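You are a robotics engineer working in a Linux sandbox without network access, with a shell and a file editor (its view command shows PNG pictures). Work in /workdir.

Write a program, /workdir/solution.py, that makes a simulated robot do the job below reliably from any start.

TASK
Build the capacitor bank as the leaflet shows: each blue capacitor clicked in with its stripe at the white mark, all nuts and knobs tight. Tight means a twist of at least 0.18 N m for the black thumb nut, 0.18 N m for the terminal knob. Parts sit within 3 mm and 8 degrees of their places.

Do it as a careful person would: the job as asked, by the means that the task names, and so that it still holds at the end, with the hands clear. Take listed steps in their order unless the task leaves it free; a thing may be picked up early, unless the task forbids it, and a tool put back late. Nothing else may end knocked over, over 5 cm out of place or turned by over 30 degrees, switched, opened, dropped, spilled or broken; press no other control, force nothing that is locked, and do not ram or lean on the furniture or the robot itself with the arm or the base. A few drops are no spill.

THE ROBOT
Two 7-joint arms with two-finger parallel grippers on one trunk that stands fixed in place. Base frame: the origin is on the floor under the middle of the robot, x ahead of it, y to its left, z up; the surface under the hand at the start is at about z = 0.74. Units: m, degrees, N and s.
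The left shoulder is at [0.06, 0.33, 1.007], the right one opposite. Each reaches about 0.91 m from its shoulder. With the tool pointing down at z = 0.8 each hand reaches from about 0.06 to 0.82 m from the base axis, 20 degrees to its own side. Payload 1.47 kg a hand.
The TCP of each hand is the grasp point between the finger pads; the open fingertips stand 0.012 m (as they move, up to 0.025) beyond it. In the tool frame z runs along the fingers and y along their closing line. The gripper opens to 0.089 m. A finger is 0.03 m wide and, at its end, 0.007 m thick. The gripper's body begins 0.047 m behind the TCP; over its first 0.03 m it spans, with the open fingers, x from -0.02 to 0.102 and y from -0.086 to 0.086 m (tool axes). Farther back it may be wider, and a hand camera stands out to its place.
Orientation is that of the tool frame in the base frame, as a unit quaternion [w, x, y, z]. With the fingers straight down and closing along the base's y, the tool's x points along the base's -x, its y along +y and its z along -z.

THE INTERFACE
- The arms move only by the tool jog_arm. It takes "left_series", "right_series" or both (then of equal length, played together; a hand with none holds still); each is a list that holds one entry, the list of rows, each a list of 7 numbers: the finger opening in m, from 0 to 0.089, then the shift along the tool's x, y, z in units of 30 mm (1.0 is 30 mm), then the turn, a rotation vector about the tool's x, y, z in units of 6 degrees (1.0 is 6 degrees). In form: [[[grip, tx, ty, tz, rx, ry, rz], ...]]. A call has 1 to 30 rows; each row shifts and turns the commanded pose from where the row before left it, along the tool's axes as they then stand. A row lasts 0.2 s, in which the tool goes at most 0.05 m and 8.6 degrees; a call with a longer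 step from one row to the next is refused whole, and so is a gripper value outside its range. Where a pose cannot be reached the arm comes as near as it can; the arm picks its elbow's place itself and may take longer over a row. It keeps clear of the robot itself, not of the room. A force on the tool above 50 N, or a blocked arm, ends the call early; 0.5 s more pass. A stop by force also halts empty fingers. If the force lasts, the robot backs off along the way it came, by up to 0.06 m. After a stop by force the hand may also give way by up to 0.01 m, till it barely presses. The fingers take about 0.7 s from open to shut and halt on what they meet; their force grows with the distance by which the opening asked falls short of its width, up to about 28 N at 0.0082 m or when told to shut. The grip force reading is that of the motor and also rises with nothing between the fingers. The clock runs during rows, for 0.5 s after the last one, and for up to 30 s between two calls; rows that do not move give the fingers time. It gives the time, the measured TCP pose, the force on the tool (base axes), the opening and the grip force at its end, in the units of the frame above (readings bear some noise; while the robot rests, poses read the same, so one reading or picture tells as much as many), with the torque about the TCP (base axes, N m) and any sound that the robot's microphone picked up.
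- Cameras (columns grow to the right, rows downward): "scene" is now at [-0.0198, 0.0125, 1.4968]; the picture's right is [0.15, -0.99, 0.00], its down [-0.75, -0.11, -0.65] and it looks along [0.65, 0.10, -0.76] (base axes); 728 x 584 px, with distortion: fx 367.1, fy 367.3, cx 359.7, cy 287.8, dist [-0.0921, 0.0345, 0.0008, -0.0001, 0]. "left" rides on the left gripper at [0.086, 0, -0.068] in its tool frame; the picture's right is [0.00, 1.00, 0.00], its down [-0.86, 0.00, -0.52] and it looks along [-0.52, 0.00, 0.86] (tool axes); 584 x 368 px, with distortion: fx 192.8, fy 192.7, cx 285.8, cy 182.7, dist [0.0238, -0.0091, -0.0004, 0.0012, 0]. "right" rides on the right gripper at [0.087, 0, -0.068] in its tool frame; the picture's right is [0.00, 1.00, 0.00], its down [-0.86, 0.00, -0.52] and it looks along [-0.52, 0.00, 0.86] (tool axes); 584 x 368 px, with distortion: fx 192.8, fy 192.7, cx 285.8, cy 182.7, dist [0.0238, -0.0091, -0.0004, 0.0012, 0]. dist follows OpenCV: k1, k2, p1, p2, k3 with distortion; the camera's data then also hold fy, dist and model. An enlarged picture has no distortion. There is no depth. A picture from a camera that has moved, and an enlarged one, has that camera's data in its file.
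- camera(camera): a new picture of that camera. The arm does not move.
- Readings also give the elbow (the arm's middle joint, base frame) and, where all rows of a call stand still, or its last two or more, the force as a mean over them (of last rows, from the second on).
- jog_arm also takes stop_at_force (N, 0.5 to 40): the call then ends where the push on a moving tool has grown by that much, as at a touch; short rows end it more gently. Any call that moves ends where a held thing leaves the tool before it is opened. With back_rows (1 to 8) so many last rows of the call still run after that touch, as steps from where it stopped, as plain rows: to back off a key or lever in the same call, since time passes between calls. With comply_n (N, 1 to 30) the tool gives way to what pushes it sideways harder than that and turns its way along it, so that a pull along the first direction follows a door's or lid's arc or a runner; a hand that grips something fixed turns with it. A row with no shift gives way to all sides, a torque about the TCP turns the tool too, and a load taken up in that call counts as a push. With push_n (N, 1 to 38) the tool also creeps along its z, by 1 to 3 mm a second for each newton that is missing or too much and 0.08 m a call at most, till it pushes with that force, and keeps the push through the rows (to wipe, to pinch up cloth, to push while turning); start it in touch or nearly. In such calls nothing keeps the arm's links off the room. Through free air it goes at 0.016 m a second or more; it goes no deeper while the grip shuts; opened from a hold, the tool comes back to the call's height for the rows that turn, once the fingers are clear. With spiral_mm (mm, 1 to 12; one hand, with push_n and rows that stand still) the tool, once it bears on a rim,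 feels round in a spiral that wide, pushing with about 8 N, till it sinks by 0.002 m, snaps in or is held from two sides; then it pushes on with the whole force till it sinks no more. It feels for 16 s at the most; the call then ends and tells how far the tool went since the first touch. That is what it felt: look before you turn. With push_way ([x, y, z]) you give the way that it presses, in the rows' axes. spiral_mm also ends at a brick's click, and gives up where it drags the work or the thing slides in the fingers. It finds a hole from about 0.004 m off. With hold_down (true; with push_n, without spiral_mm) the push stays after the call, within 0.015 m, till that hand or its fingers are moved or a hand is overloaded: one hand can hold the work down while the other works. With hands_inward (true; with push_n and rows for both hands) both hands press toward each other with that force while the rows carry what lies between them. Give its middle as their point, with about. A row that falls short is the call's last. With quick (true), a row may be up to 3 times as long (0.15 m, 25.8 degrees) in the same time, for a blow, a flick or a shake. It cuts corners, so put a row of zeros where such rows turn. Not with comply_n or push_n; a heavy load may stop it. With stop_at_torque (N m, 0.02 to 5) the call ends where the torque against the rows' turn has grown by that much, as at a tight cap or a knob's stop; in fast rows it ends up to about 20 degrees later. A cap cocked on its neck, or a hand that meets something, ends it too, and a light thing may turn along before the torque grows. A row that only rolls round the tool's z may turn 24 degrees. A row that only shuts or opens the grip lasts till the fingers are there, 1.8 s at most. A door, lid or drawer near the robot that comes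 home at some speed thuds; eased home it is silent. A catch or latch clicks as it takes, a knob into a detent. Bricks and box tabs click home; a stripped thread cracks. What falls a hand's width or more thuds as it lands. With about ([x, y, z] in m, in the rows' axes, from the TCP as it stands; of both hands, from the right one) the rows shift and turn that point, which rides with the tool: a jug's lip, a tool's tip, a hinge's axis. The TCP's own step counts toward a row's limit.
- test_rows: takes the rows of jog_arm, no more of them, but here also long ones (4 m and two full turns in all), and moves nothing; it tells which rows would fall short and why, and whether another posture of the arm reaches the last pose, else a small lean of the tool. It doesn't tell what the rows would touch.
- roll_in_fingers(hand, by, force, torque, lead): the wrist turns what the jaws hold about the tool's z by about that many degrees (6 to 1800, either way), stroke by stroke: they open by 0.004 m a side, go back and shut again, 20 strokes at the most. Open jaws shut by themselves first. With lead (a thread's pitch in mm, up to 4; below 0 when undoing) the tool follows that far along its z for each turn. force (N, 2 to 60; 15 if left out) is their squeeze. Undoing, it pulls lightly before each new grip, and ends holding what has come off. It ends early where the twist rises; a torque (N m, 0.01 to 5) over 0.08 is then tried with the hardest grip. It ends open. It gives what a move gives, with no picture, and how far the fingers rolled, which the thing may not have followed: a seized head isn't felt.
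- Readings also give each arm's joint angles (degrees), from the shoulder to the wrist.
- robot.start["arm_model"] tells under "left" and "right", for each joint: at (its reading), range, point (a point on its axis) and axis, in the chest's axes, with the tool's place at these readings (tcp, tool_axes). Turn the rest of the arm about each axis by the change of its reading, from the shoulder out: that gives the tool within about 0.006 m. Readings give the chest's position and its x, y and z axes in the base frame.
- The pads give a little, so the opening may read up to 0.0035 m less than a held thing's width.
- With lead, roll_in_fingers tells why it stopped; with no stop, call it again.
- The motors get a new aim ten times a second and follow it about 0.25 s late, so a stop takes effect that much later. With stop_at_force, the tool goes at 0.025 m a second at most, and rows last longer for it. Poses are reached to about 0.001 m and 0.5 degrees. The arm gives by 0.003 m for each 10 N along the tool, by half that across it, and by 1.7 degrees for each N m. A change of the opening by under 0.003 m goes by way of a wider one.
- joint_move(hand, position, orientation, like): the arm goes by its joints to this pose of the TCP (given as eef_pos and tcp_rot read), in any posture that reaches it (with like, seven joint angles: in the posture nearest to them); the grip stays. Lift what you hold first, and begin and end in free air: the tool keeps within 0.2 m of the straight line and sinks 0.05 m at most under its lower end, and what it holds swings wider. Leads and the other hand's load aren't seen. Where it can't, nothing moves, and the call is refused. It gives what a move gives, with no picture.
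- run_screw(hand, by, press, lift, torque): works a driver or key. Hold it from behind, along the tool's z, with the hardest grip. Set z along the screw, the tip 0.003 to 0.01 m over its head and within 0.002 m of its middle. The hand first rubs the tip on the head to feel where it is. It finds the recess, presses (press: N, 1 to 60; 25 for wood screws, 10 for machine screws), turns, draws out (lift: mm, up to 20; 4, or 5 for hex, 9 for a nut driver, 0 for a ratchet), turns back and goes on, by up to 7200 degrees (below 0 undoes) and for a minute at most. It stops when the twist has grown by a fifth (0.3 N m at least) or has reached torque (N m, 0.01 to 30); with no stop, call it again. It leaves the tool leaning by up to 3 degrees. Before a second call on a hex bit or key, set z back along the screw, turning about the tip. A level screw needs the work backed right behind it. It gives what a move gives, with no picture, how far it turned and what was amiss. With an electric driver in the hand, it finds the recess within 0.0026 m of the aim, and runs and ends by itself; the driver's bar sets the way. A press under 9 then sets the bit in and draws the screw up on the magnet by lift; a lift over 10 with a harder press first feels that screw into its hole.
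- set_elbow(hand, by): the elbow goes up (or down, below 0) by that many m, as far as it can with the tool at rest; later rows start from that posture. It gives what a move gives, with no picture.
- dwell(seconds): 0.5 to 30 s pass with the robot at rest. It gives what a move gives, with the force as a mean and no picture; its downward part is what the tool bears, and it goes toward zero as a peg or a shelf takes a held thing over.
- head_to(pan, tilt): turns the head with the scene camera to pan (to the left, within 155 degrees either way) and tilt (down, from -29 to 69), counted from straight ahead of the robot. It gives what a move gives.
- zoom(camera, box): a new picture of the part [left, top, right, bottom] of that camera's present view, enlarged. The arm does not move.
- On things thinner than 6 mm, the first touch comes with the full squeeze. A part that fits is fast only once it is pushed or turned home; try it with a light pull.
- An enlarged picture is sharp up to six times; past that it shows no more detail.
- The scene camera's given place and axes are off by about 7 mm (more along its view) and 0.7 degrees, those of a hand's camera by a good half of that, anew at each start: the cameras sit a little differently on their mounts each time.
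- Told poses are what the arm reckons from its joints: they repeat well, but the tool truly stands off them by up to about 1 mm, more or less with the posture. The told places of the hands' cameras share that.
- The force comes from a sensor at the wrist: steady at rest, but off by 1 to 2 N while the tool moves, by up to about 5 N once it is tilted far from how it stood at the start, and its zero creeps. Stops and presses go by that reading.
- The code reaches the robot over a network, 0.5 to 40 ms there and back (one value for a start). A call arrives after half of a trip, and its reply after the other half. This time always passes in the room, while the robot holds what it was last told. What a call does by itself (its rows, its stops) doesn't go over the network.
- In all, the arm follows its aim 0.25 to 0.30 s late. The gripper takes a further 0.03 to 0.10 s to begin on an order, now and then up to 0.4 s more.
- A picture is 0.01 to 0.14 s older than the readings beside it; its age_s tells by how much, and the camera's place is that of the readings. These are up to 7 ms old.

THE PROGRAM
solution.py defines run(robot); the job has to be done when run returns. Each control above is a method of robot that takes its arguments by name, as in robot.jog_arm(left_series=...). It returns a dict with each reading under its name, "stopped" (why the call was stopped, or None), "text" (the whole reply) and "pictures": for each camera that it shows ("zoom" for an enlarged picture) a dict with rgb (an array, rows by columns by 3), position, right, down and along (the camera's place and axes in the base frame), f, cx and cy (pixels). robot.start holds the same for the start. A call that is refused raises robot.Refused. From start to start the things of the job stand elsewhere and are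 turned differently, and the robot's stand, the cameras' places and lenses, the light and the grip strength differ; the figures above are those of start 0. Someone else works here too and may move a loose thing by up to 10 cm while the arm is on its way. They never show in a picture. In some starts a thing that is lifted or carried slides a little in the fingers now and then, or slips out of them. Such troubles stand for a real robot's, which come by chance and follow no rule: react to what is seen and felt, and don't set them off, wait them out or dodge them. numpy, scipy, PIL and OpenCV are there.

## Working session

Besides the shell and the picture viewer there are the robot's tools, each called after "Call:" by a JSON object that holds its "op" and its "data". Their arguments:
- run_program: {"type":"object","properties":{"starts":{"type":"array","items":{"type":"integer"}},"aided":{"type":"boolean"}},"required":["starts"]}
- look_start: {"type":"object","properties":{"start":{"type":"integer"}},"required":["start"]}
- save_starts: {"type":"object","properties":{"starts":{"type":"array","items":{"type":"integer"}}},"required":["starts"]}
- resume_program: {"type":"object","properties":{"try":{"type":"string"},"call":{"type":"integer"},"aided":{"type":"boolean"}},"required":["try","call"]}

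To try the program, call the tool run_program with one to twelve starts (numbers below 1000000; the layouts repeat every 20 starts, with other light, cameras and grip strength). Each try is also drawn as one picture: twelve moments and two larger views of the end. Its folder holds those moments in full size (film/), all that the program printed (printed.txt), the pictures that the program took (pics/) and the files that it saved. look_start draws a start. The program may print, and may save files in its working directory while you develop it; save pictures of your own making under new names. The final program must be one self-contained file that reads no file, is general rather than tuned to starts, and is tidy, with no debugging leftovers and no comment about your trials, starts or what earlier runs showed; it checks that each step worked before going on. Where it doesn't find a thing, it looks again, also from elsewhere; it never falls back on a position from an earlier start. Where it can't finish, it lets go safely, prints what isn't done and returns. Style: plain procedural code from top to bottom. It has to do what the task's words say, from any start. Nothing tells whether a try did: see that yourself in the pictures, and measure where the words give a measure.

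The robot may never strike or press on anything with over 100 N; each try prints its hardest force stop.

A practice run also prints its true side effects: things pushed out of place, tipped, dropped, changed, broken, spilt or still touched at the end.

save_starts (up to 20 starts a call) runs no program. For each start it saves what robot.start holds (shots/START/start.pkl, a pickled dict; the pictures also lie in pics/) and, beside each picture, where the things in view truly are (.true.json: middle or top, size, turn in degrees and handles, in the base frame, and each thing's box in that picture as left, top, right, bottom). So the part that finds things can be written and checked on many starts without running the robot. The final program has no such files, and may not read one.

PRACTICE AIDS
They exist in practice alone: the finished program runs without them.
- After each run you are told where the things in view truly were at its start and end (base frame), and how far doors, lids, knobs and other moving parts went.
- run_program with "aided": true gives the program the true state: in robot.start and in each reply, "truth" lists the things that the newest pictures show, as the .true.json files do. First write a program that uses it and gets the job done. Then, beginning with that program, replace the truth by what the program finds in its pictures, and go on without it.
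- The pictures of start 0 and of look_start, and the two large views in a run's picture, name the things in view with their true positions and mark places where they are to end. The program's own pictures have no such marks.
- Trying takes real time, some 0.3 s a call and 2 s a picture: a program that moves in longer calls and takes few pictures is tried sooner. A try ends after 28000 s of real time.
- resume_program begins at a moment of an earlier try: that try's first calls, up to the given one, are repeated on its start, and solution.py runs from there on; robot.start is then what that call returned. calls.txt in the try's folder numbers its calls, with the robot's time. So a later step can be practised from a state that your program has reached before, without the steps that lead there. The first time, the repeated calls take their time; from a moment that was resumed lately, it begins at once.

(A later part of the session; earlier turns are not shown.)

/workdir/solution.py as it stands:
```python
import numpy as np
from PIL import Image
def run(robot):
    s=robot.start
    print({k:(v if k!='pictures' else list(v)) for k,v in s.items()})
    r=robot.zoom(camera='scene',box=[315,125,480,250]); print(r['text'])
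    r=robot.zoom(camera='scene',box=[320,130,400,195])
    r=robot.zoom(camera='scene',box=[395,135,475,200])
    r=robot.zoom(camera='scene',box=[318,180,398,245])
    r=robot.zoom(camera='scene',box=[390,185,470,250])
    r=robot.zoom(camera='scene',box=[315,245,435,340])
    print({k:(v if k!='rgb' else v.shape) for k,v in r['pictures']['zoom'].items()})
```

View /workdir/pics/leaf.png

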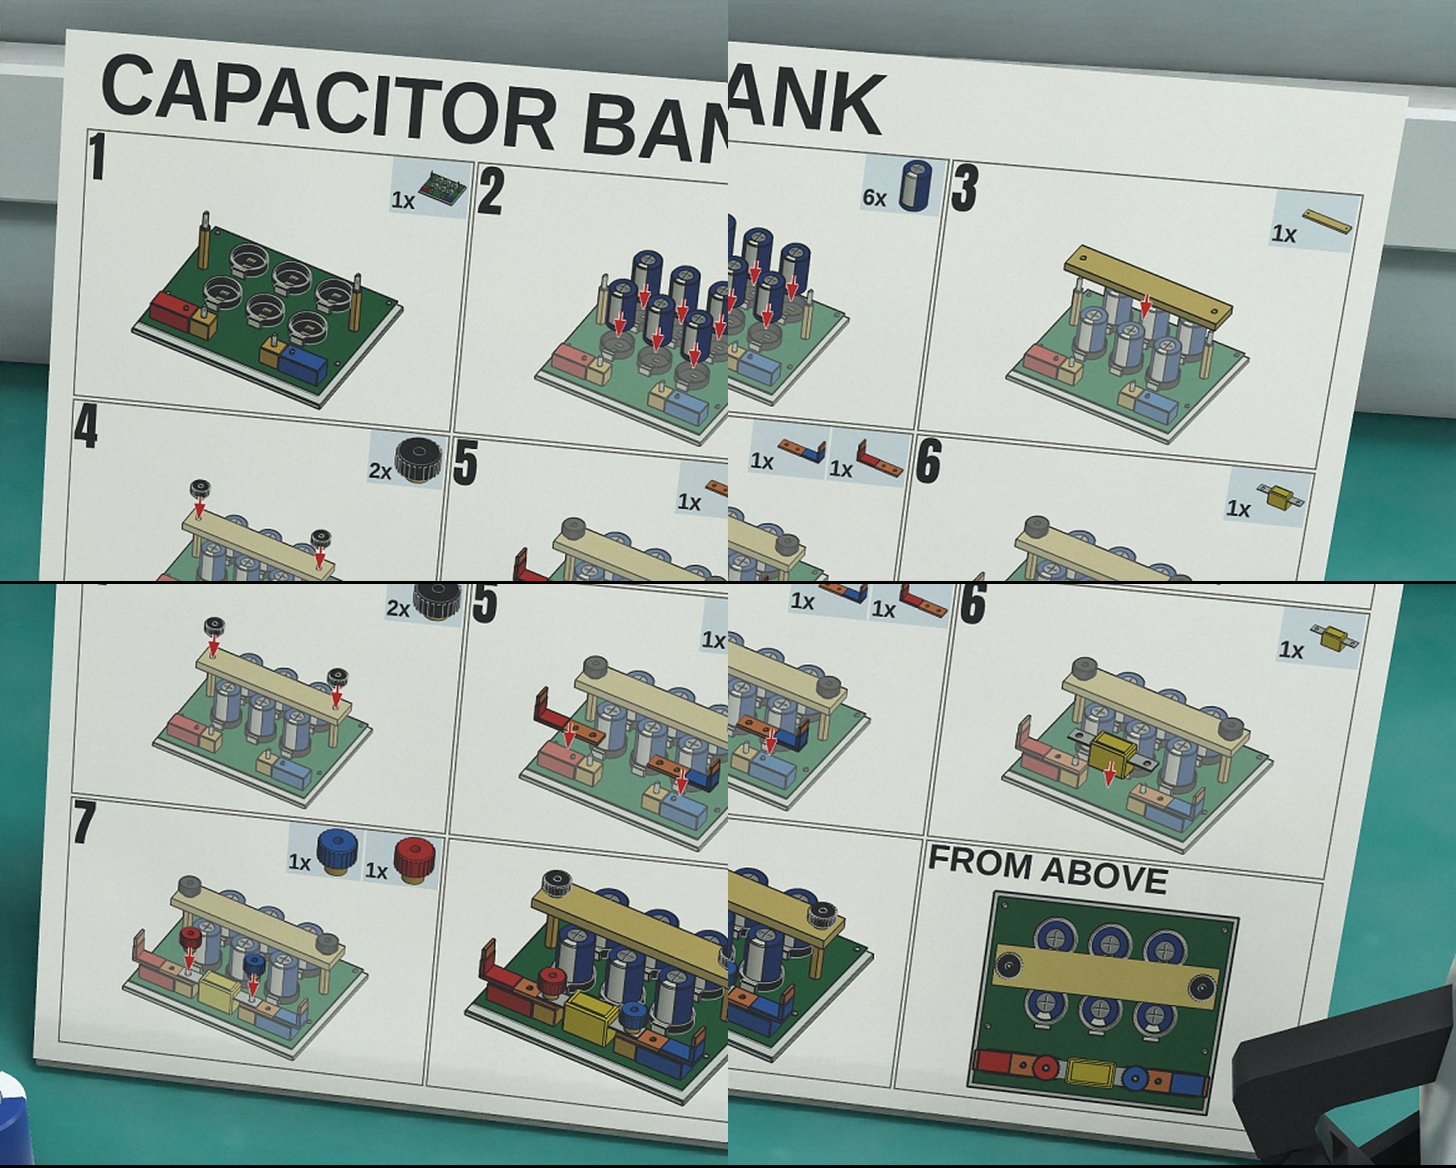

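View /workdir/pics/all.png

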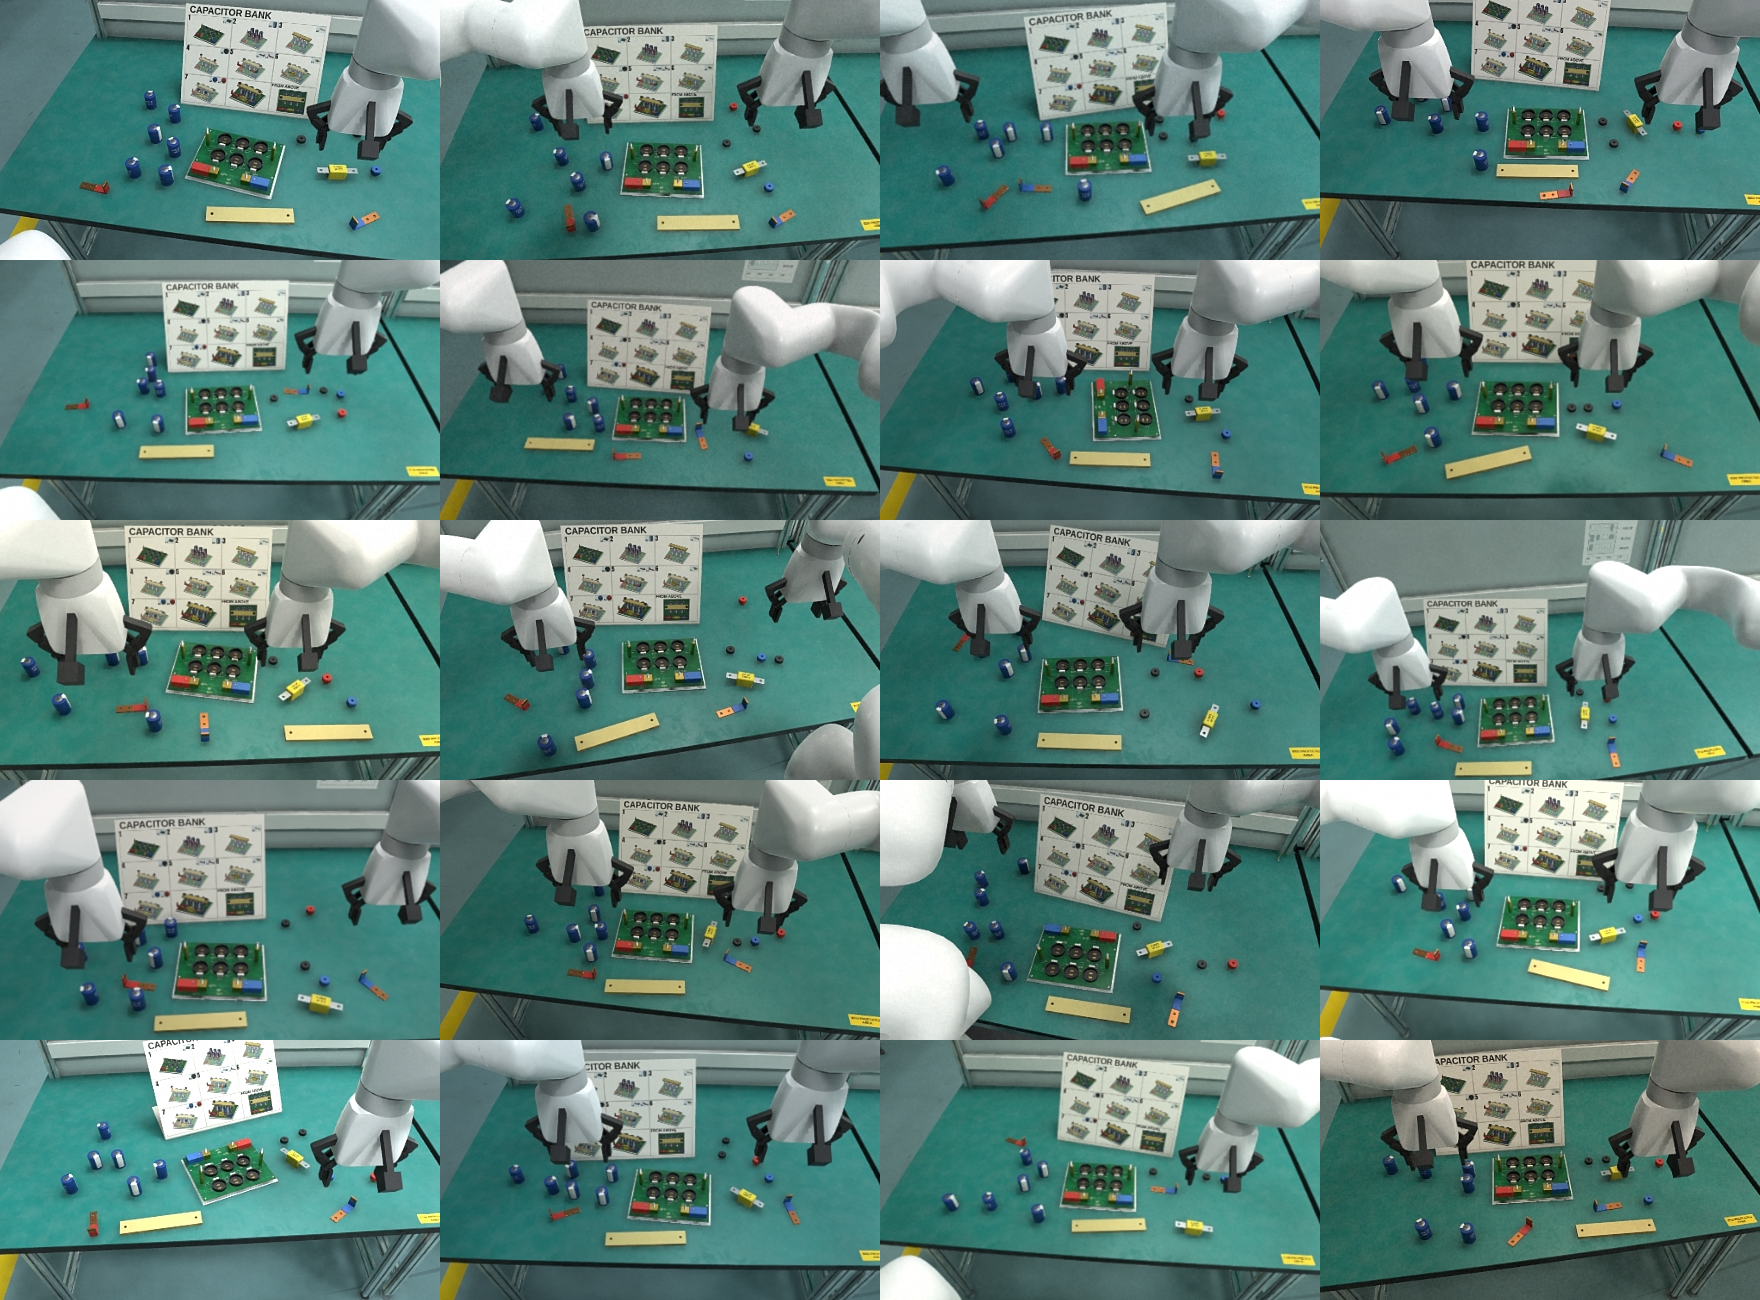

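```bash
cd /workdir; python3 - <<'E'
import json,pickle,numpy as np
short={'black thumb nut':'nut','hold-down strap':'strap','link board':'BOARD','link capacitor':'cap','sleeved bus bar':'bar','snubber capacitor':'snub','terminal knob':'knob','leaflet':'leaf'}
allp={}
for s in range(20):
    th={}
    for c in ('scene','left','right'):
        for t in json.load(open(f'/workdir/shots/{s}/pics/000_{c}.true.json'))['things']:
            th[(t['name'],tuple(t['centre']))]=t
    for k,t in th.items(): allp.setdefault(short[t['name']],[]).append(t['centre'][:2]+[t['yaw']])
    print(s,' '.join(f"{short[t['name']]}({t['centre'][0]:.2f},{t['centre'][1]:.2f},{t['yaw']:.0f})" for k,t in sorted(th.items()) if short[t['name']] in ('BOARD','strap','bar','snub','leaf')))
    if any(t['tilt'] for t in th.values()): print('tilt!')
for k,v in allp.items():
    v=np.array(v); print(k,len(v),v.min(0),v.max(0), 'max dist from shoulder', np.minimum(np.hypot(v[:,0]-.06,v[:,1]-.33),np.hypot(v[:,0]-.06,v[:,1]+.33)).max())
d=pickle.load(open('shots/0/start.pkl','rb'))
print(d['text'])
print({k:v for k,v in d['pictures']['left'].items() if k!='rgb'})
for s in range(20):
    d=pickle.load(open(f'shots/{s}/start.pkl','rb'))
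    p=d['pictures']['left'];q=d['pictures']['scene']
    print(s,p['f'],p['cx'],p['cy'],p['dist'],q['f'],q['dist'],d['left_joint angles'],d['right_joint angles'],d['chest position'])
E
```

```text
0 strap(0.45,0.03,-84) BOARD(0.62,0.08,-99) bar(0.47,-0.25,122) bar(0.48,0.44,-96) snub(0.61,-0.19,96)
1 strap(0.35,-0.13,-94) leaf(0.82,-0.03,-92) BOARD(0.53,-0.06,-96) bar(0.35,-0.36,115) bar(0.39,0.20,-166) snub(0.51,-0.30,-73)
2 strap(0.46,-0.26,104) BOARD(0.65,-0.09,-92) bar(0.50,0.22,140) bar(0.52,0.11,83) snub(0.57,-0.35,89)
3 strap(0.52,0.02,-88) BOARD(0.66,-0.00,-88) bar(0.45,-0.03,-80) bar(0.50,-0.23,146) snub(0.70,-0.26,25)
4 strap(0.46,0.13,92) BOARD(0.63,0.01,-85) bar(0.64,0.48,-84) bar(0.71,-0.25,-91) snub(0.57,-0.25,-73)
5 strap(0.55,0.32,91) BOARD(0.68,0.05,-90) bar(0.52,0.11,95) bar(0.60,-0.12,12) snub(0.64,-0.28,-112)
6 strap(0.46,0.03,-87) BOARD(0.64,0.00,-173) bar(0.46,-0.25,177) bar(0.48,0.20,-138) snub(0.63,-0.23,101)
7 strap(0.41,0.12,-75) BOARD(0.59,0.06,-92) bar(0.42,-0.35,65) bar(0.44,0.35,119) snub(0.49,-0.15,70)
8 strap(0.44,-0.29,-91) BOARD(0.65,-0.03,-100) bar(0.47,0.00,-178) bar(0.53,0.19,-86) snub(0.56,-0.23,-54)
9 strap(0.40,0.02,100) BOARD(0.60,-0.13,-96) bar(0.41,-0.29,-80) bar(0.54,0.28,-128) snub(0.49,-0.35,-112)
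10 strap(0.34,0.06,-91) BOARD(0.52,0.07,-87) bar(0.61,-0.23,78) bar(0.69,0.46,-19) snub(0.39,-0.27,151)
11 strap(0.40,0.07,-97) leaf(0.82,0.07,-99) BOARD(0.56,-0.00,-93) bar(0.40,-0.28,-4) bar(0.49,0.20,63) snub(0.54,-0.22,164)
12 strap(0.49,0.04,-88) BOARD(0.65,-0.01,-93) bar(0.58,-0.39,36) bar(0.60,0.20,80) snub(0.53,-0.24,71)
13 strap(0.44,0.11,-84) BOARD(0.63,0.11,-88) bar(0.46,0.29,-93) bar(0.55,-0.14,65) snub(0.64,-0.06,166)
14 strap(0.26,0.10,-88) leaf(0.69,0.14,-97) BOARD(0.41,0.17,92) bar(0.29,-0.11,-10) bar(0.34,0.47,-171) snub(0.46,-0.04,120)
15 strap(0.41,-0.03,-101) BOARD(0.58,0.06,-90) bar(0.45,0.36,-103) bar(0.48,-0.23,-8) snub(0.54,-0.14,-70)
16 strap(0.54,0.12,96) BOARD(0.72,-0.07,109) bar(0.54,-0.37,-54) bar(0.55,0.29,-168) snub(0.74,-0.27,-142)
17 strap(0.45,0.05,-87) BOARD(0.60,-0.02,-95) bar(0.53,0.28,114) bar(0.55,-0.37,10) snub(0.58,-0.24,-127)
18 strap(0.48,0.01,-84) BOARD(0.63,0.05,-90) bar(0.63,-0.15,-94) bar(0.83,0.37,-110) snub(0.48,-0.23,84)
19 strap(0.48,-0.31,-94) BOARD(0.71,-0.11,-94) bar(0.51,-0.05,-48) bar(0.56,-0.31,92) snub(0.68,-0.37,-87)
BOARD 20 [ 4.06e-01 -1.33e-01 -1.73e+02] [  0.718   0.172 109.   ] max dist from shoulder 0.7064085220324001
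strap 20 [   0.258   -0.307 -101.   ] [  0.553   0.319 104.   ] max dist from shoulder 0.5572162955262525
bar 40 [   0.295   -0.392 -178.   ] [  0.826   0.484 177.   ] max dist from shoulder 0.767262666887944
snub 20 [   0.393   -0.369 -142.   ] [ 7.39e-01 -4.10e-02  1.66e+02] max dist from shoulder 0.6813053647227505
cap 120 [ 3.15e-01 -1.50e-02 -1.78e+02] [  0.902   0.548 176.   ] max dist from shoulder 0.8421003503146167
nut 40 [   0.419   -0.48  -176.   ] [8.70e-01 1.60e-02 1.77e+02] max dist from shoulder 0.8228760538501532
knob 40 [   0.375   -0.516 -178.   ] [ 8.70e-01 -5.70e-02  1.76e+02] max dist from shoulder 0.8113624344274266
leaf 3 [ 6.93e-01 -3.30e-02 -9.90e+01] [  0.824   0.145 -92.   ] max dist from shoulder 0.8196981151619174
time_s: 0.0
left_eef_pos: [0.3359, 0.6205, 1.027]
left_tcp_rot: [0.0, 0.0, 1.0, 0.0]
left_force: [0.0, 0.0, 0.0]
left_torque: [0.0, 0.0, 0.0]
left_gripper_width: 0.0889
left_gripper_force: 0.1
left_joint angles: [-55.1, -15.2, 7.7, 122.6, 2.1, 72.5, 131.6]
left_elbow: [0.051, 0.304, 1.303]
right_eef_pos: [0.4417, -0.1387, 1.0359]
right_tcp_rot: [0.0, 0.0, 1.0, 0.001]
right_force: [0.0, 0.0, 0.0]
right_torque: [0.0, 0.0, 0.0]
right_gripper_width: 0.0889
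right_gripper_force: 0.1
right_joint angles: [83.4, -16.7, -50.2, 116.1, -13.2, 75.1, -142.1]
right_elbow: [0.0941, -0.3872, 1.2971]
chest position: [0.0, 0.0001, 1.0071]
chest axes: [[1.0, -0.0002, 0.0], [0.0002, 1.0, 0.0], [0.0, 0.0, 1.0]]
head pan, tilt: [8.6, 49.3]
{'position': array([0.25  , 0.6198, 1.0946]), 'right': array([ 2.0e-04,  1.0e+00, -1.3e-03]), 'down': array([8.561e-01, 5.000e-04, 5.169e-01]), 'along': array([ 0.5169, -0.0012, -0.8561]), 'f': 192.8, 'cx': 285.8, 'cy': 182.7, 'fy': 192.7, 'dist': array([ 0.0238, -0.0091, -0.0004,  0.0012,  0.    ]), 'model': 'radial', 'age_s': 0.014}
0 192.8 285.8 182.7 [ 0.0238 -0.0091 -0.0004  0.0012  0.    ] 367.1 [-0.0921  0.0345  0.0008 -0.0001  0.    ] [-55.1, -15.2, 7.7, 122.6, 2.1, 72.5, 131.6] [83.4, -16.7, -50.2, 116.1, -13.2, 75.1, -142.1] [0.0, 0.0001, 1.0071]
1 192.8 285.8 182.7 [ 0.0238 -0.0091 -0.0004  0.0012  0.    ] 314.3 [-0.0921  0.0345  0.0008 -0.0001  0.    ] [51.8, -7.9, -21.8, 115.6, -3.2, 71.6, -149.0] [75.5, -41.1, -41.6, 121.4, -25.8, 91.6, -139.1] [0.0, -0.0002, 1.007]
2 192.8 285.8 182.7 [ 0.0238 -0.0091 -0.0004  0.0012  0.    ] 354.9 [-0.0921  0.0345  0.0008 -0.0001  0.    ] [64.8, -20.7, -42.0, 113.1, -13.8, 82.8, -153.6] [82.5, -29.2, -48.9, 120.7, -22.1, 80.2, -138.6] [0.0, -0.0, 1.007]
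3 192.8 285.8 182.7 [ 0.0238 -0.0091 -0.0004  0.0012  0.    ] 357.2 [-0.0921  0.0345  0.0008 -0.0001  0.    ] [37.8, -21.0, -15.3, 121.4, -5.6, 78.9, -155.5] [77.9, -35.1, -44.1, 119.8, -23.6, 87.2, -139.3] [0.0001, 0.0001, 1.0072]
4 192.8 285.8 182.7 [ 0.0238 -0.0091 -0.0004  0.0012  0.    ] 310.5 [-0.0921  0.0345  0.0008 -0.0001  0.    ] [-27.5, 7.6, -15.2, 95.0, 1.9, 77.8, 137.0] [100.4, -39.9, -59.2, 109.3, -33.5, 93.2, -133.8] [-0.0001, 0.0001, 1.0071]
5 192.8 285.8 182.7 [ 0.0238 -0.0091 -0.0004  0.0012  0.    ] 314.2 [-0.0921  0.0345  0.0008 -0.0001  0.    ] [70.4, -28.1, -53.3, 117.8, -22.5, 80.6, -155.6] [57.0, -10.5, -27.8, 118.6, -5.1, 70.8, -148.7] [0.0002, 0.0, 1.0071]
6 192.8 285.8 182.7 [ 0.0238 -0.0091 -0.0004  0.0012  0.    ] 336.5 [-0.0921  0.0345  0.0008 -0.0001  0.    ] [66.1, -17.2, -36.7, 119.7, -10.6, 74.5, -146.5] [45.7, -8.9, -16.6, 113.7, -2.6, 74.8, -150.0] [0.0001, 0.0001, 1.007]
7 192.8 285.8 182.7 [ 0.0238 -0.0091 -0.0004  0.0012  0.    ] 342.5 [-0.0921  0.0345  0.0008 -0.0001  0.    ] [59.4, -18.4, -31.2, 118.0, -9.6, 78.2, -148.5] [41.3, -7.6, -12.5, 118.0, -1.8, 69.5, -150.4] [-0.0001, -0.0, 1.0072]
8 192.8 285.8 182.7 [ 0.0238 -0.0091 -0.0004  0.0012  0.    ] 364.7 [-0.0921  0.0345  0.0008 -0.0001  0.    ] [61.4, -28.0, -23.3, 120.4, -10.8, 85.8, -138.6] [83.2, -20.6, -50.7, 120.6, -16.5, 73.4, -140.9] [-0.0002, 0.0001, 1.0069]
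9 192.8 285.8 182.7 [ 0.0238 -0.0091 -0.0004  0.0012  0.    ] 337.7 [-0.0921  0.0345  0.0008 -0.0001  0.    ] [29.1, -5.3, 0.3, 117.6, 0.1, 67.7, -150.6] [-60.0, -22.0, 43.5, 121.2, 15.4, 75.7, 157.3] [-0.0001, -0.0001, 1.007]
10 192.8 285.8 182.7 [ 0.0238 -0.0091 -0.0004  0.0012  0.    ] 326.6 [-0.0921  0.0345  0.0008 -0.0001  0.    ] [38.3, -20.4, -16.0, 126.0, -5.8, 73.8, -155.2] [48.3, -18.6, -11.1, 118.0, -3.5, 80.2, -141.6] [-0.0002, 0.0, 1.0071]
11 192.8 285.8 182.7 [ 0.0238 -0.0091 -0.0004  0.0012  0.    ] 294.2 [-0.0921  0.0345  0.0008 -0.0001  0.    ] [80.1, -19.5, -57.9, 121.5, -17.5, 70.0, -150.2] [81.5, -27.7, -49.9, 124.6, -21.6, 75.2, -139.1] [-0.0001, -0.0001, 1.0071]
12 192.8 285.8 182.7 [ 0.0238 -0.0091 -0.0004  0.0012  0.    ] 388.3 [-0.0921  0.0345  0.0008 -0.0001  0.    ] [38.6, -18.6, -15.0, 120.5, -4.9, 77.6, -154.6] [-82.0, 30.5, 100.9, 107.3, -30.3, 80.5, -153.6] [-0.0, -0.0, 1.0069]
13 192.8 285.8 182.7 [ 0.0238 -0.0091 -0.0004  0.0012  0.    ] 326.0 [-0.0921  0.0345  0.0008 -0.0001  0.    ] [85.8, -33.0, -48.7, 116.0, -24.2, 87.3, -136.7] [35.8, -6.7, -6.4, 114.7, -0.8, 72.0, -150.3] [0.0, -0.0001, 1.007]
14 192.8 285.8 182.7 [ 0.0238 -0.0091 -0.0004  0.0012  0.    ] 310.7 [-0.0921  0.0345  0.0008 -0.0001  0.    ] [-65.5, -30.2, 46.6, 115.9, 21.4, 86.1, 155.5] [27.9, -1.0, 5.2, 106.5, 0.1, 74.5, -147.0] [0.0001, 0.0002, 1.007]
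15 192.8 285.8 182.7 [ 0.0238 -0.0091 -0.0004  0.0012  0.    ] 328.7 [-0.0921  0.0345  0.0008 -0.0001  0.    ] [37.7, -21.8, -16.4, 128.4, -6.3, 72.7, -155.6] [59.2, -22.1, -20.5, 115.5, -7.6, 85.4, -139.3] [-0.0001, -0.0, 1.007]
16 192.8 285.8 182.7 [ 0.0238 -0.0091 -0.0004  0.0012  0.    ] 355.1 [-0.0921  0.0345  0.0008 -0.0001  0.    ] [-47.7, -15.5, 9.2, 115.5, 2.5, 79.8, 140.8] [73.0, -43.8, -41.8, 127.1, -27.4, 88.5, -139.1] [-0.0, -0.0, 1.0069]
17 192.8 285.8 182.7 [ 0.0238 -0.0091 -0.0004  0.0012  0.    ] 333.2 [-0.0921  0.0345  0.0008 -0.0001  0.    ] [39.9, -13.4, -13.4, 114.0, -3.1, 79.1, -152.6] [79.2, -33.8, -43.8, 115.0, -22.6, 90.6, -139.6] [-0.0001, -0.0001, 1.0069]
18 192.8 285.8 182.7 [ 0.0238 -0.0091 -0.0004  0.0012  0.    ] 314.5 [-0.0921  0.0345  0.0008 -0.0001  0.    ] [-54.8, -15.3, 7.8, 121.8, 2.0, 73.4, 132.2] [94.5, -36.3, -62.3, 123.1, -32.5, 77.9, -134.9] [0.0, -0.0, 1.007]
19 192.8 285.8 182.7 [ 0.0238 -0.0091 -0.0004  0.0012  0.    ] 350.0 [-0.0921  0.0345  0.0008 -0.0001  0.    ] [13.0, 3.1, 15.4, 100.4, -0.9, 76.6, -151.4] [80.1, -49.2, -48.6, 123.9, -34.7, 92.9, -138.4] [0.0, -0.0001, 1.0069]
```

```bash
mkdir -p /workdir/dev && cd /workdir && cat > dev/xlib.py <<'E'
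import numpy as np, cv2, pickle, time
from scipy.spatial.transform import Rotation as Rot
np.set_printoptions(precision=4, suppress=True, linewidth=200)
S={}
def note(r):
    S['r']=r; return r
def tool(h):
    r=S['r']; q=r[h+'_tcp_rot']
    return np.array(r[h+'_eef_pos'],float), Rot.from_quat([q[1],q[2],q[3],q[0]]).as_matrix()
def down(yaw,tilt=0):
    a=np.radians(yaw); x=np.array([np.cos(a),np.sin(a),0]); z=np.array([0,0,-1.])
    return np.column_stack([x,np.cross(z,x),z])@Rot.from_euler('y',tilt,degrees=True).as_matrix()
def ang(R):
    y=R[:,1]; yaw=np.degrees(np.arctan2(y[0],-y[1])); 
    return yaw, np.degrees(Rot.from_matrix(down(yaw).T@R).as_rotvec())[1]
def brief(h):
    r=S['r']; p,R=tool(h)
    return f"t={r['time_s']} p={p} ang={np.round(ang(R),2)} z={R[:,2]} F={r[h+'_force']} T={r[h+'_torque']} w={r[h+'_gripper_width']} gf={r[h+'_gripper_force']} q={r[h+'_joint angles']} stop={r['stopped']}"
def go(h,pos,yaw=None,tilt=None,grip=None,step=0.04,turn=7,hold=0,**kw):
    p,R=tool(h); y0,t0=ang(R); pos=np.array(pos,float)
    if grip is not None: S[h+'g']=grip
    g=S.get(h+'g',0.089)
    if yaw is None: yaw=y0
    if tilt is None: tilt=t0
    sgn=1 if h=='left' else -1
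    j7=S['r'][h+'_joint angles'][6]*sgn
    b=lambda q:np.degrees(np.arctan2(q[1]-0.33*sgn,q[0]-0.06))
    dy=(yaw-y0+180)%360-180
    dy=min((dy,dy-360,dy+360),key=lambda d:abs(j7+d-(b(pos)-b(p))))
    n=int(max(1,np.ceil(np.linalg.norm(pos-p)/step),np.ceil(np.hypot(dy,tilt-t0)/turn)))
    rows=[];pp,RR=p,R
    for k in range(1,n+1):
        s=k/n; pk=p+(pos-p)*s; Rk=down(y0+dy*s,t0+(tilt-t0)*s)
        rows.append([g,*(RR.T@(pk-pp)/0.03),*(np.degrees(Rot.from_matrix(RR.T@Rk).as_rotvec())/6)]); pp,RR=pk,Rk
    rows+=[[g,0,0,0,0,0,0]]*hold
    rows=[[float(v) for v in r] for r in rows]
    for i in range(0,len(rows),30):
        r=note(S['robot'].jog_arm(**{h+'_series':[rows[i:i+30]]},**kw))
        if r['stopped']: break
    return r
def proj(pic,P):
    P=np.atleast_2d(P)-pic['position']; z=P@pic['along']
    x=P@pic['right']/z;y=P@pic['down']/z
    if 'dist' in pic:
        k1,k2,p1,p2,k3=pic['dist'];r2=x*x+y*y;f=1+k1*r2+k2*r2*r2
        x,y=x*f+2*p1*x*y+p2*(r2+2*x*x),y*f+p1*(r2+2*y*y)+2*p2*x*y
    return np.c_[pic['f']*x+pic['cx'],pic.get('fy',pic['f'])*y+pic['cy']]
def hcam(h):
    p,R=tool(h); c=dict(S['robot'].start['pictures'][h]) if 'cam'+h not in S else S['cam'+h]
    s=S['robot'].start; 
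    if 'ext'+h not in S:
        q=s[h+'_tcp_rot'];R0=Rot.from_quat([q[1],q[2],q[3],q[0]]).as_matrix();p0=np.array(s[h+'_eef_pos'])
        S['ext'+h]={k:R0.T@(c[k]-(p0 if k=='position' else 0)) for k in('position','right','down','along')}
    for k,v in S['ext'+h].items(): c[k]=R@v+(p if k=='position' else 0)
    return c
LOG=[]
def shot(h,P,half,tag=''):
    c=hcam(h); u=proj(c,P)[0]; w=max(49,half*c['f']/((np.array(P)-c['position'])@c['along'])*584/368); hh=w*368/584
    w=min(w,292);hh=min(hh,184)
    u=np.clip(u,[w,hh],[584-w,368-hh])
    r=S['robot'].zoom(camera=h,box=[int(u[0]-w),int(u[1]-hh),int(u[0]+w),int(u[1]+hh)])
    pic=r['pictures']['zoom']; LOG.append(dict(tag=tag,h=h,pic=pic,tool=tool(h),w=S['r'][h+'_gripper_width']))
    return pic
def dump(name='log.pkl'):
    pickle.dump(LOG,open(name,'wb'))
def init(robot):
    S['robot']=robot; note(robot.start)
def things(name,r=None):
    return [t for t in (r or S['robot'].start)['truth'] if t['name']==name]
E
cat > dev/e1.py <<'E'
def run(robot):
    init(robot)
    b=np.array(things('link board')[0]['centre']); print(b)
    t=time.time()
    r=go('right',[0.3,-0.45,1.0],0); print(r['text']); print(list(r['pictures']),time.time()-t)
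    print(brief('right'))
    for yaw in (0,-90,-170,80):
        a=np.radians(yaw); x=np.array([np.cos(a),np.sin(a),0])
        p=b-0.03*x; p[2]=0.89
        t=time.time()
        go('left',p,yaw); print(p,brief('left'),time.time()-t)
        t=time.time()
        shot('left',[b[0],b[1],0.76],0.14,f'board{yaw}')
        print(time.time()-t)
    r=robot.camera(camera='left'); print(r['text'])
    dump()
E
cat dev/xlib.py dev/e1.py > solution.py
```

```text
(no output)
```

Call:
{"op": "run_program", "data": {"starts": [10], "aided": true}}

```text
start 10: the program ran to its end; ended at 26 s after 11 calls; force stops 0; side effects: none; picture: runs/003_start10/film.png
truly, at the start (base frame, m): link board middle [0.521, 0.07, 0.781], turned -87.0 degrees; hold-down strap middle [0.337, 0.063, 0.745], turned -91.0 degrees; sleeved bus bar middle [0.685, 0.464, 0.757], turned -19.0 degrees; sleeved bus bar middle [0.612, -0.229, 0.757], turned 78.0 degrees; snubber capacitor middle [0.393, -0.274, 0.757], turned 151.0 degrees; link capacitor middle [0.618, 0.242, 0.765], turned -81.0 degrees; link capacitor middle [0.728, 0.277, 0.765], turned 158.0 degrees; link capacitor middle [0.633, 0.381, 0.765], turned 82.0 degrees; link capacitor middle [0.371, 0.26, 0.765], turned -166.0 degrees; link capacitor middle [0.556, 0.288, 0.765], turned -26.0 degrees; link capacitor middle [0.414, 0.428, 0.765], turned -106.0 degrees; black thumb nut middle [0.419, -0.107, 0.748], turned -123.0 degrees; terminal knob middle [0.553, -0.273, 0.751], turned 35.0 degrees; black thumb nut middle [0.559, -0.147, 0.748], turned 61.0 degrees; terminal knob middle [0.445, -0.413, 0.751], turned -2.0 degrees
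truly, at the end (base frame, m): link board middle [0.521, 0.07, 0.781], turned -87.0 degrees; hold-down strap middle [0.337, 0.063, 0.745], turned -91.0 degrees; sleeved bus bar middle [0.685, 0.464, 0.757], turned -19.0 degrees; sleeved bus bar middle [0.612, -0.229, 0.757], turned 78.0 degrees; snubber capacitor middle [0.393, -0.274, 0.757], turned 151.0 degrees; link capacitor middle [0.618, 0.242, 0.765], turned -81.0 degrees; link capacitor middle [0.728, 0.277, 0.765], turned 158.0 degrees; link capacitor middle [0.633, 0.381, 0.765], turned 82.0 degrees; link capacitor middle [0.371, 0.26, 0.765], turned -166.0 degrees; link capacitor middle [0.556, 0.288, 0.765], turned -26.0 degrees; link capacitor middle [0.414, 0.428, 0.765], turned -106.0 degrees; black thumb nut middle [0.419, -0.107, 0.748], turned -123.0 degrees; terminal knob middle [0.553, -0.273, 0.751], turned 35.0 degrees; black thumb nut middle [0.559, -0.147, 0.748], turned 61.0 degrees; terminal knob middle [0.445, -0.413, 0.751], turned -2.0 degrees; leaflet middle [0.814, -0.016, 0.873], turned -107.0 degrees
[0.521 0.07  0.781]
time_s: 5.8
left_eef_pos: [0.4158, 0.2033, 1.0302]
left_tcp_rot: [0.0, 0.0, 1.0, 0.0]
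left_force: [-0.3, 0.2, 0.1]
left_torque: [-0.01, -0.05, 0.0]
left_gripper_width: 0.0888
left_gripper_force: 0.2
left_joint angles: [38.3, -20.4, -16.0, 126.0, -5.8, 73.8, -155.2]
left_elbow: [0.0261, 0.375, 1.299]
right_eef_pos: [0.2993, -0.4495, 1.0004]
right_tcp_rot: [-0.002, 1.0, 0.001, 0.001]
right_force: [-0.1, 0.4, 0.2]
right_torque: [-0.05, -0.01, 0.0]
right_gripper_width: 0.0888
right_gripper_force: 0.0
right_joint angles: [-12.6, -43.4, -10.8, 147.0, -7.4, 76.0, -18.8]
right_elbow: [-0.102, -0.304, 1.2551]
right joints allow a turn about the tool's z of: [290.0, -240.0]
chest position: [-0.0003, 0.0001, 1.0071]
chest axes: [[1.0, 0.0, 0.0001], [0.0, 1.0, -0.0001], [-0.0001, 0.0001, 1.0]]
head pan, tilt: [1.7, 53.4]
[] 2.0297365188598633
t=5.8 p=[ 0.2993 -0.4495  1.0004] ang=[0.11 0.11] z=[ 0.002  0.004 -1.   ] F=[-0.1, 0.4, 0.2] T=[-0.05, -0.01, 0.0] w=0.0888 gf=0.0 q=[-12.6, -43.4, -10.8, 147.0, -7.4, 76.0, -18.8] stop=None
[0.491 0.07  0.89 ] t=11.5 p=[0.4913 0.0696 0.8897] ang=[ 0.11 -0.23] z=[-0.004 -0.    -1.   ] F=[0.0, 0.2, 0.2] T=[-0.04, 0.0, 0.01] w=0.0888 gf=0.0 q=[34.1, 11.4, -3.2, 116.1, 0.9, 52.6, 30.5] stop=None 2.6847689151763916
1.0992794036865234
[0.521 0.1   0.89 ] t=14.7 p=[0.5209 0.0997 0.8899] ang=[-90.16  -0.16] z=[ 0.      0.0028 -1.    ] F=[-0.1, 0.1, -0.1] T=[-0.01, -0.02, 0.0] w=0.0888 gf=0.1 q=[22.1, 13.4, 4.7, 113.4, -1.6, 53.3, -62.5] stop=None 2.294067621231079
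0.6582984924316406
[0.5505 0.0752 0.89  ] t=17.6 p=[0.5511 0.0758 0.8894] ang=[-170.02   -0.46] z=[ 0.008   0.0007 -1.    ] F=[0.1, 0.2, 0.1] T=[-0.02, 0.02, 0.0] w=0.0888 gf=0.2 q=[16.8, 20.2, 11.9, 104.4, -5.1, 55.5, -139.1] stop=None 1.083639144897461
0.9790689945220947
[0.5158 0.0405 0.89  ] t=26.0 p=[0.5157 0.0415 0.8895] ang=[79.86 -0.66] z=[-0.0038 -0.011  -0.9999] F=[0.3, 0.4, 0.1] T=[-0.06, 0.06, 0.01] w=0.0888 gf=0.1 q=[49.5, 18.5, -19.2, 107.6, 8.1, 55.0, 106.5] stop=None 3.540886640548706
0.6409704685211182
taken
```

```bash
cd /workdir; ls runs/003_start10 runs/003_start10/pics; cat > dev/mont.py <<'E'
import sys
from PIL import Image
def mont(files,out,cols=2,scale=1):
    ims=[Image.open(f).convert('RGB') if isinstance(f,str) else Image.fromarray(f) for f in files]
    if scale!=1: ims=[i.resize((int(i.width*scale),int(i.height*scale)),Image.LANCZOS) for i in ims]
    w=max(i.width for i in ims);h=max(i.height for i in ims)
    W=Image.new('RGB',(w*cols,h*((len(ims)+cols-1)//cols)))
    for k,i in enumerate(ims): W.paste(i,((k%cols)*w,(k//cols)*h))
    W.save(out)
if __name__=='__main__':
    mont(sys.argv[4:],sys.argv[1],int(sys.argv[2]),float(sys.argv[3]))
E
python3 dev/mont.py pics/m.png 2 1 runs/003_start10/pics/00[1-9]*.png; cat runs/003_start10/pics/001*.json
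```

```text
runs/003_start10:
calls.txt
film
film.png
log.pkl
pics
printed.txt
solution.py

runs/003_start10/pics:
000_left.json
000_left.png
000_right.json
000_right.png
000_scene.json
000_scene.png
005_zoom.json
005_zoom.png
007_zoom.json
007_zoom.png
010_zoom.json
010_zoom.png
014_zoom.json
014_zoom.png
015_left.json
015_left.pngcat: 'runs/003_start10/pics/001*.json': No such file or directory
```

View /workdir/pics/m.png

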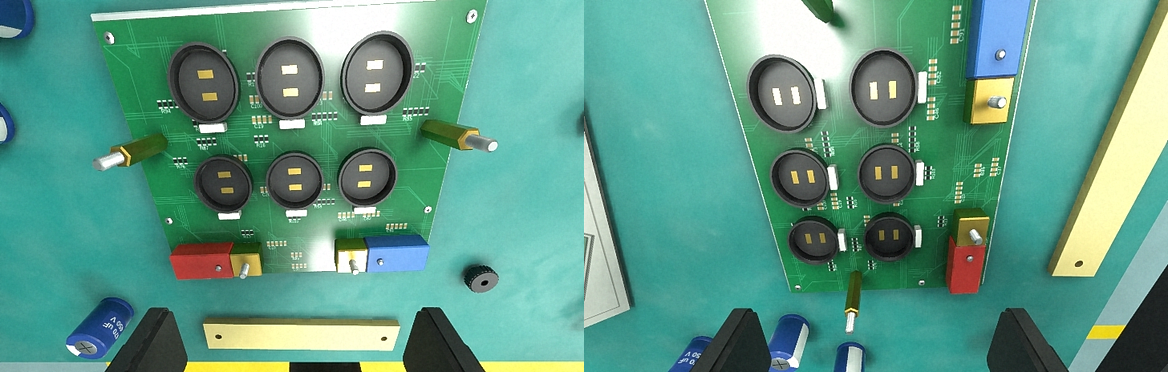

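```bash
cd /workdir; cat > dev/e2.py <<'E'
def look(h,P,yaw,back,zt,half,tag):
    a=np.radians(yaw); x=np.array([np.cos(a),np.sin(a),0])
    p=np.array(P)+back*x; p[2]=zt
    go(h,p,yaw,0,hold=1); go(h,p,yaw,0); shot(h,P,half,tag)
def run(robot):
    init(robot)
    bt=things('link board')[0]; b=np.array(bt['centre']); a=np.radians(bt['yaw'])
    B=lambda x,y,z: np.array([b[0]+x*np.cos(a)-y*np.sin(a),b[1]+x*np.sin(a)+y*np.cos(a),0.74+z])
    go('right',[0.3,-0.45,1.0],0)
    for yaw in (0,-60,-120,-170,120,60):
        look('left',B(0,0,0.02),yaw,-0.02,0.87,0.13,f'board{yaw}')
        for nm,P,hf in (('red',B(-0.06,-0.07,0.03),0.04),('blue',B(0.06,-0.07,0.03),0.04),('postL',B(-0.093,0.03,0.05),0.04),('postR',B(0.093,0.03,0.05),0.04),('cupF',B(0,0,0.015),0.03),('cupB',B(0,0.06,0.015),0.03)):
            shot('left',P,hf,f'{nm}{yaw}')
    for yaw in (0,-90,-170,90):
        look('left',[0.371,0.26,0.77],yaw,0.0,0.83,0.04,f'cap{yaw}')
    for yaw in (0,-90,-170,90):
        look('left',[0.337,0.063,0.745],yaw,-0.02,0.86,0.11,f'strap{yaw}')
        shot('left',[0.337,0.063+0.093,0.745],0.03,f'strapL{yaw}')
        shot('left',[0.337,0.063-0.093,0.745],0.03,f'strapR{yaw}')
    for yaw in (0,-90,90):
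        look('left',[0.685,0.464,0.75],yaw,0,0.82,0.04,f'barR{yaw}')
    go('left',[0.3,0.45,1.0],0)
    for nm,P,hf in (('barB',[0.612,-0.229,0.75],0.04),('snub',[0.393,-0.274,0.755],0.05),('nut',[0.419,-0.107,0.748],0.02),('knobA',[0.553,-0.273,0.751],0.02),('knobB',[0.445,-0.413,0.751],0.02)):
        for yaw in (0,-80,90,165):
            look('right',P,yaw,0.0 if yaw else 0.04,0.81,hf,f'{nm}{yaw}')
    dump()
E
cat dev/xlib.py dev/e2.py > solution.py
```

```text
(no output)
```

Call:
{"op": "run_program", "data": {"starts": [10], "aided": true}}

```text
start 10: the program ran to its end; ended at 200 s after 160 calls; force stops 0; side effects: none; picture: runs/004_start10/film.png
truly, at the start (base frame, m): link board middle [0.521, 0.07, 0.781], turned -87.0 degrees; hold-down strap middle [0.337, 0.063, 0.745], turned -91.0 degrees; sleeved bus bar middle [0.685, 0.464, 0.757], turned -19.0 degrees; sleeved bus bar middle [0.612, -0.229, 0.757], turned 78.0 degrees; snubber capacitor middle [0.393, -0.274, 0.757], turned 151.0 degrees; link capacitor middle [0.618, 0.242, 0.765], turned -81.0 degrees; link capacitor middle [0.728, 0.277, 0.765], turned 158.0 degrees; link capacitor middle [0.633, 0.381, 0.765], turned 82.0 degrees; link capacitor middle [0.371, 0.26, 0.765], turned -166.0 degrees; link capacitor middle [0.556, 0.288, 0.765], turned -26.0 degrees; link capacitor middle [0.414, 0.428, 0.765], turned -106.0 degrees; black thumb nut middle [0.419, -0.107, 0.748], turned -123.0 degrees; terminal knob middle [0.553, -0.273, 0.751], turned 35.0 degrees; black thumb nut middle [0.559, -0.147, 0.748], turned 61.0 degrees; terminal knob middle [0.445, -0.413, 0.751], turned -2.0 degrees
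truly, at the end (base frame, m): link board middle [0.521, 0.07, 0.781], turned -87.0 degrees; hold-down strap middle [0.337, 0.063, 0.745], turned -91.0 degrees; sleeved bus bar middle [0.685, 0.464, 0.757], turned -19.0 degrees; sleeved bus bar middle [0.612, -0.229, 0.757], turned 78.0 degrees; snubber capacitor middle [0.393, -0.274, 0.757], turned 151.0 degrees; link capacitor middle [0.618, 0.242, 0.765], turned -81.0 degrees; link capacitor middle [0.728, 0.277, 0.765], turned 158.0 degrees; link capacitor middle [0.633, 0.381, 0.765], turned 82.0 degrees; link capacitor middle [0.371, 0.26, 0.765], turned -166.0 degrees; link capacitor middle [0.556, 0.288, 0.765], turned -26.0 degrees; link capacitor middle [0.414, 0.428, 0.765], turned -106.0 degrees; black thumb nut middle [0.419, -0.107, 0.748], turned -123.0 degrees; terminal knob middle [0.553, -0.273, 0.751], turned 35.0 degrees; black thumb nut middle [0.559, -0.147, 0.748], turned 61.0 degrees; terminal knob middle [0.445, -0.413, 0.751], turned -2.0 degrees
```

```bash
cd /workdir; cat > dev/show.py <<'E'
import sys,pickle,re,cv2,numpy as np
sys.path.insert(0,'/workdir/dev')
from mont import mont
L=pickle.load(open(sys.argv[1],'rb'))
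ims=[]
for i,e in enumerate(L):
    if re.match(sys.argv[2],e['tag']):
        im=np.ascontiguousarray(e['pic']['rgb']).copy(); cv2.putText(im,f"{i} {e['tag']}",(4,14),0,0.5,(255,255,0),1); ims.append(im)
mont(ims,sys.argv[3],int(sys.argv[4]),float(sys.argv[5]) if len(sys.argv)>5 else 1)
E
python3 dev/show.py runs/004_start10/log.pkl '(red|post[L]|cupF)(0|-60|120|-120)$' pics/m.png 3; python3 dev/show.py runs/004_start10/log.pkl '(cap|barR|barB|snub)' pics/m2.png 3;  python3 dev/show.py runs/004_start10/log.pkl '(nut|knob|strap)(A|B|L)?(0|90|-80|-90)$' pics/m3.png 3
```

```text
(no output)
```

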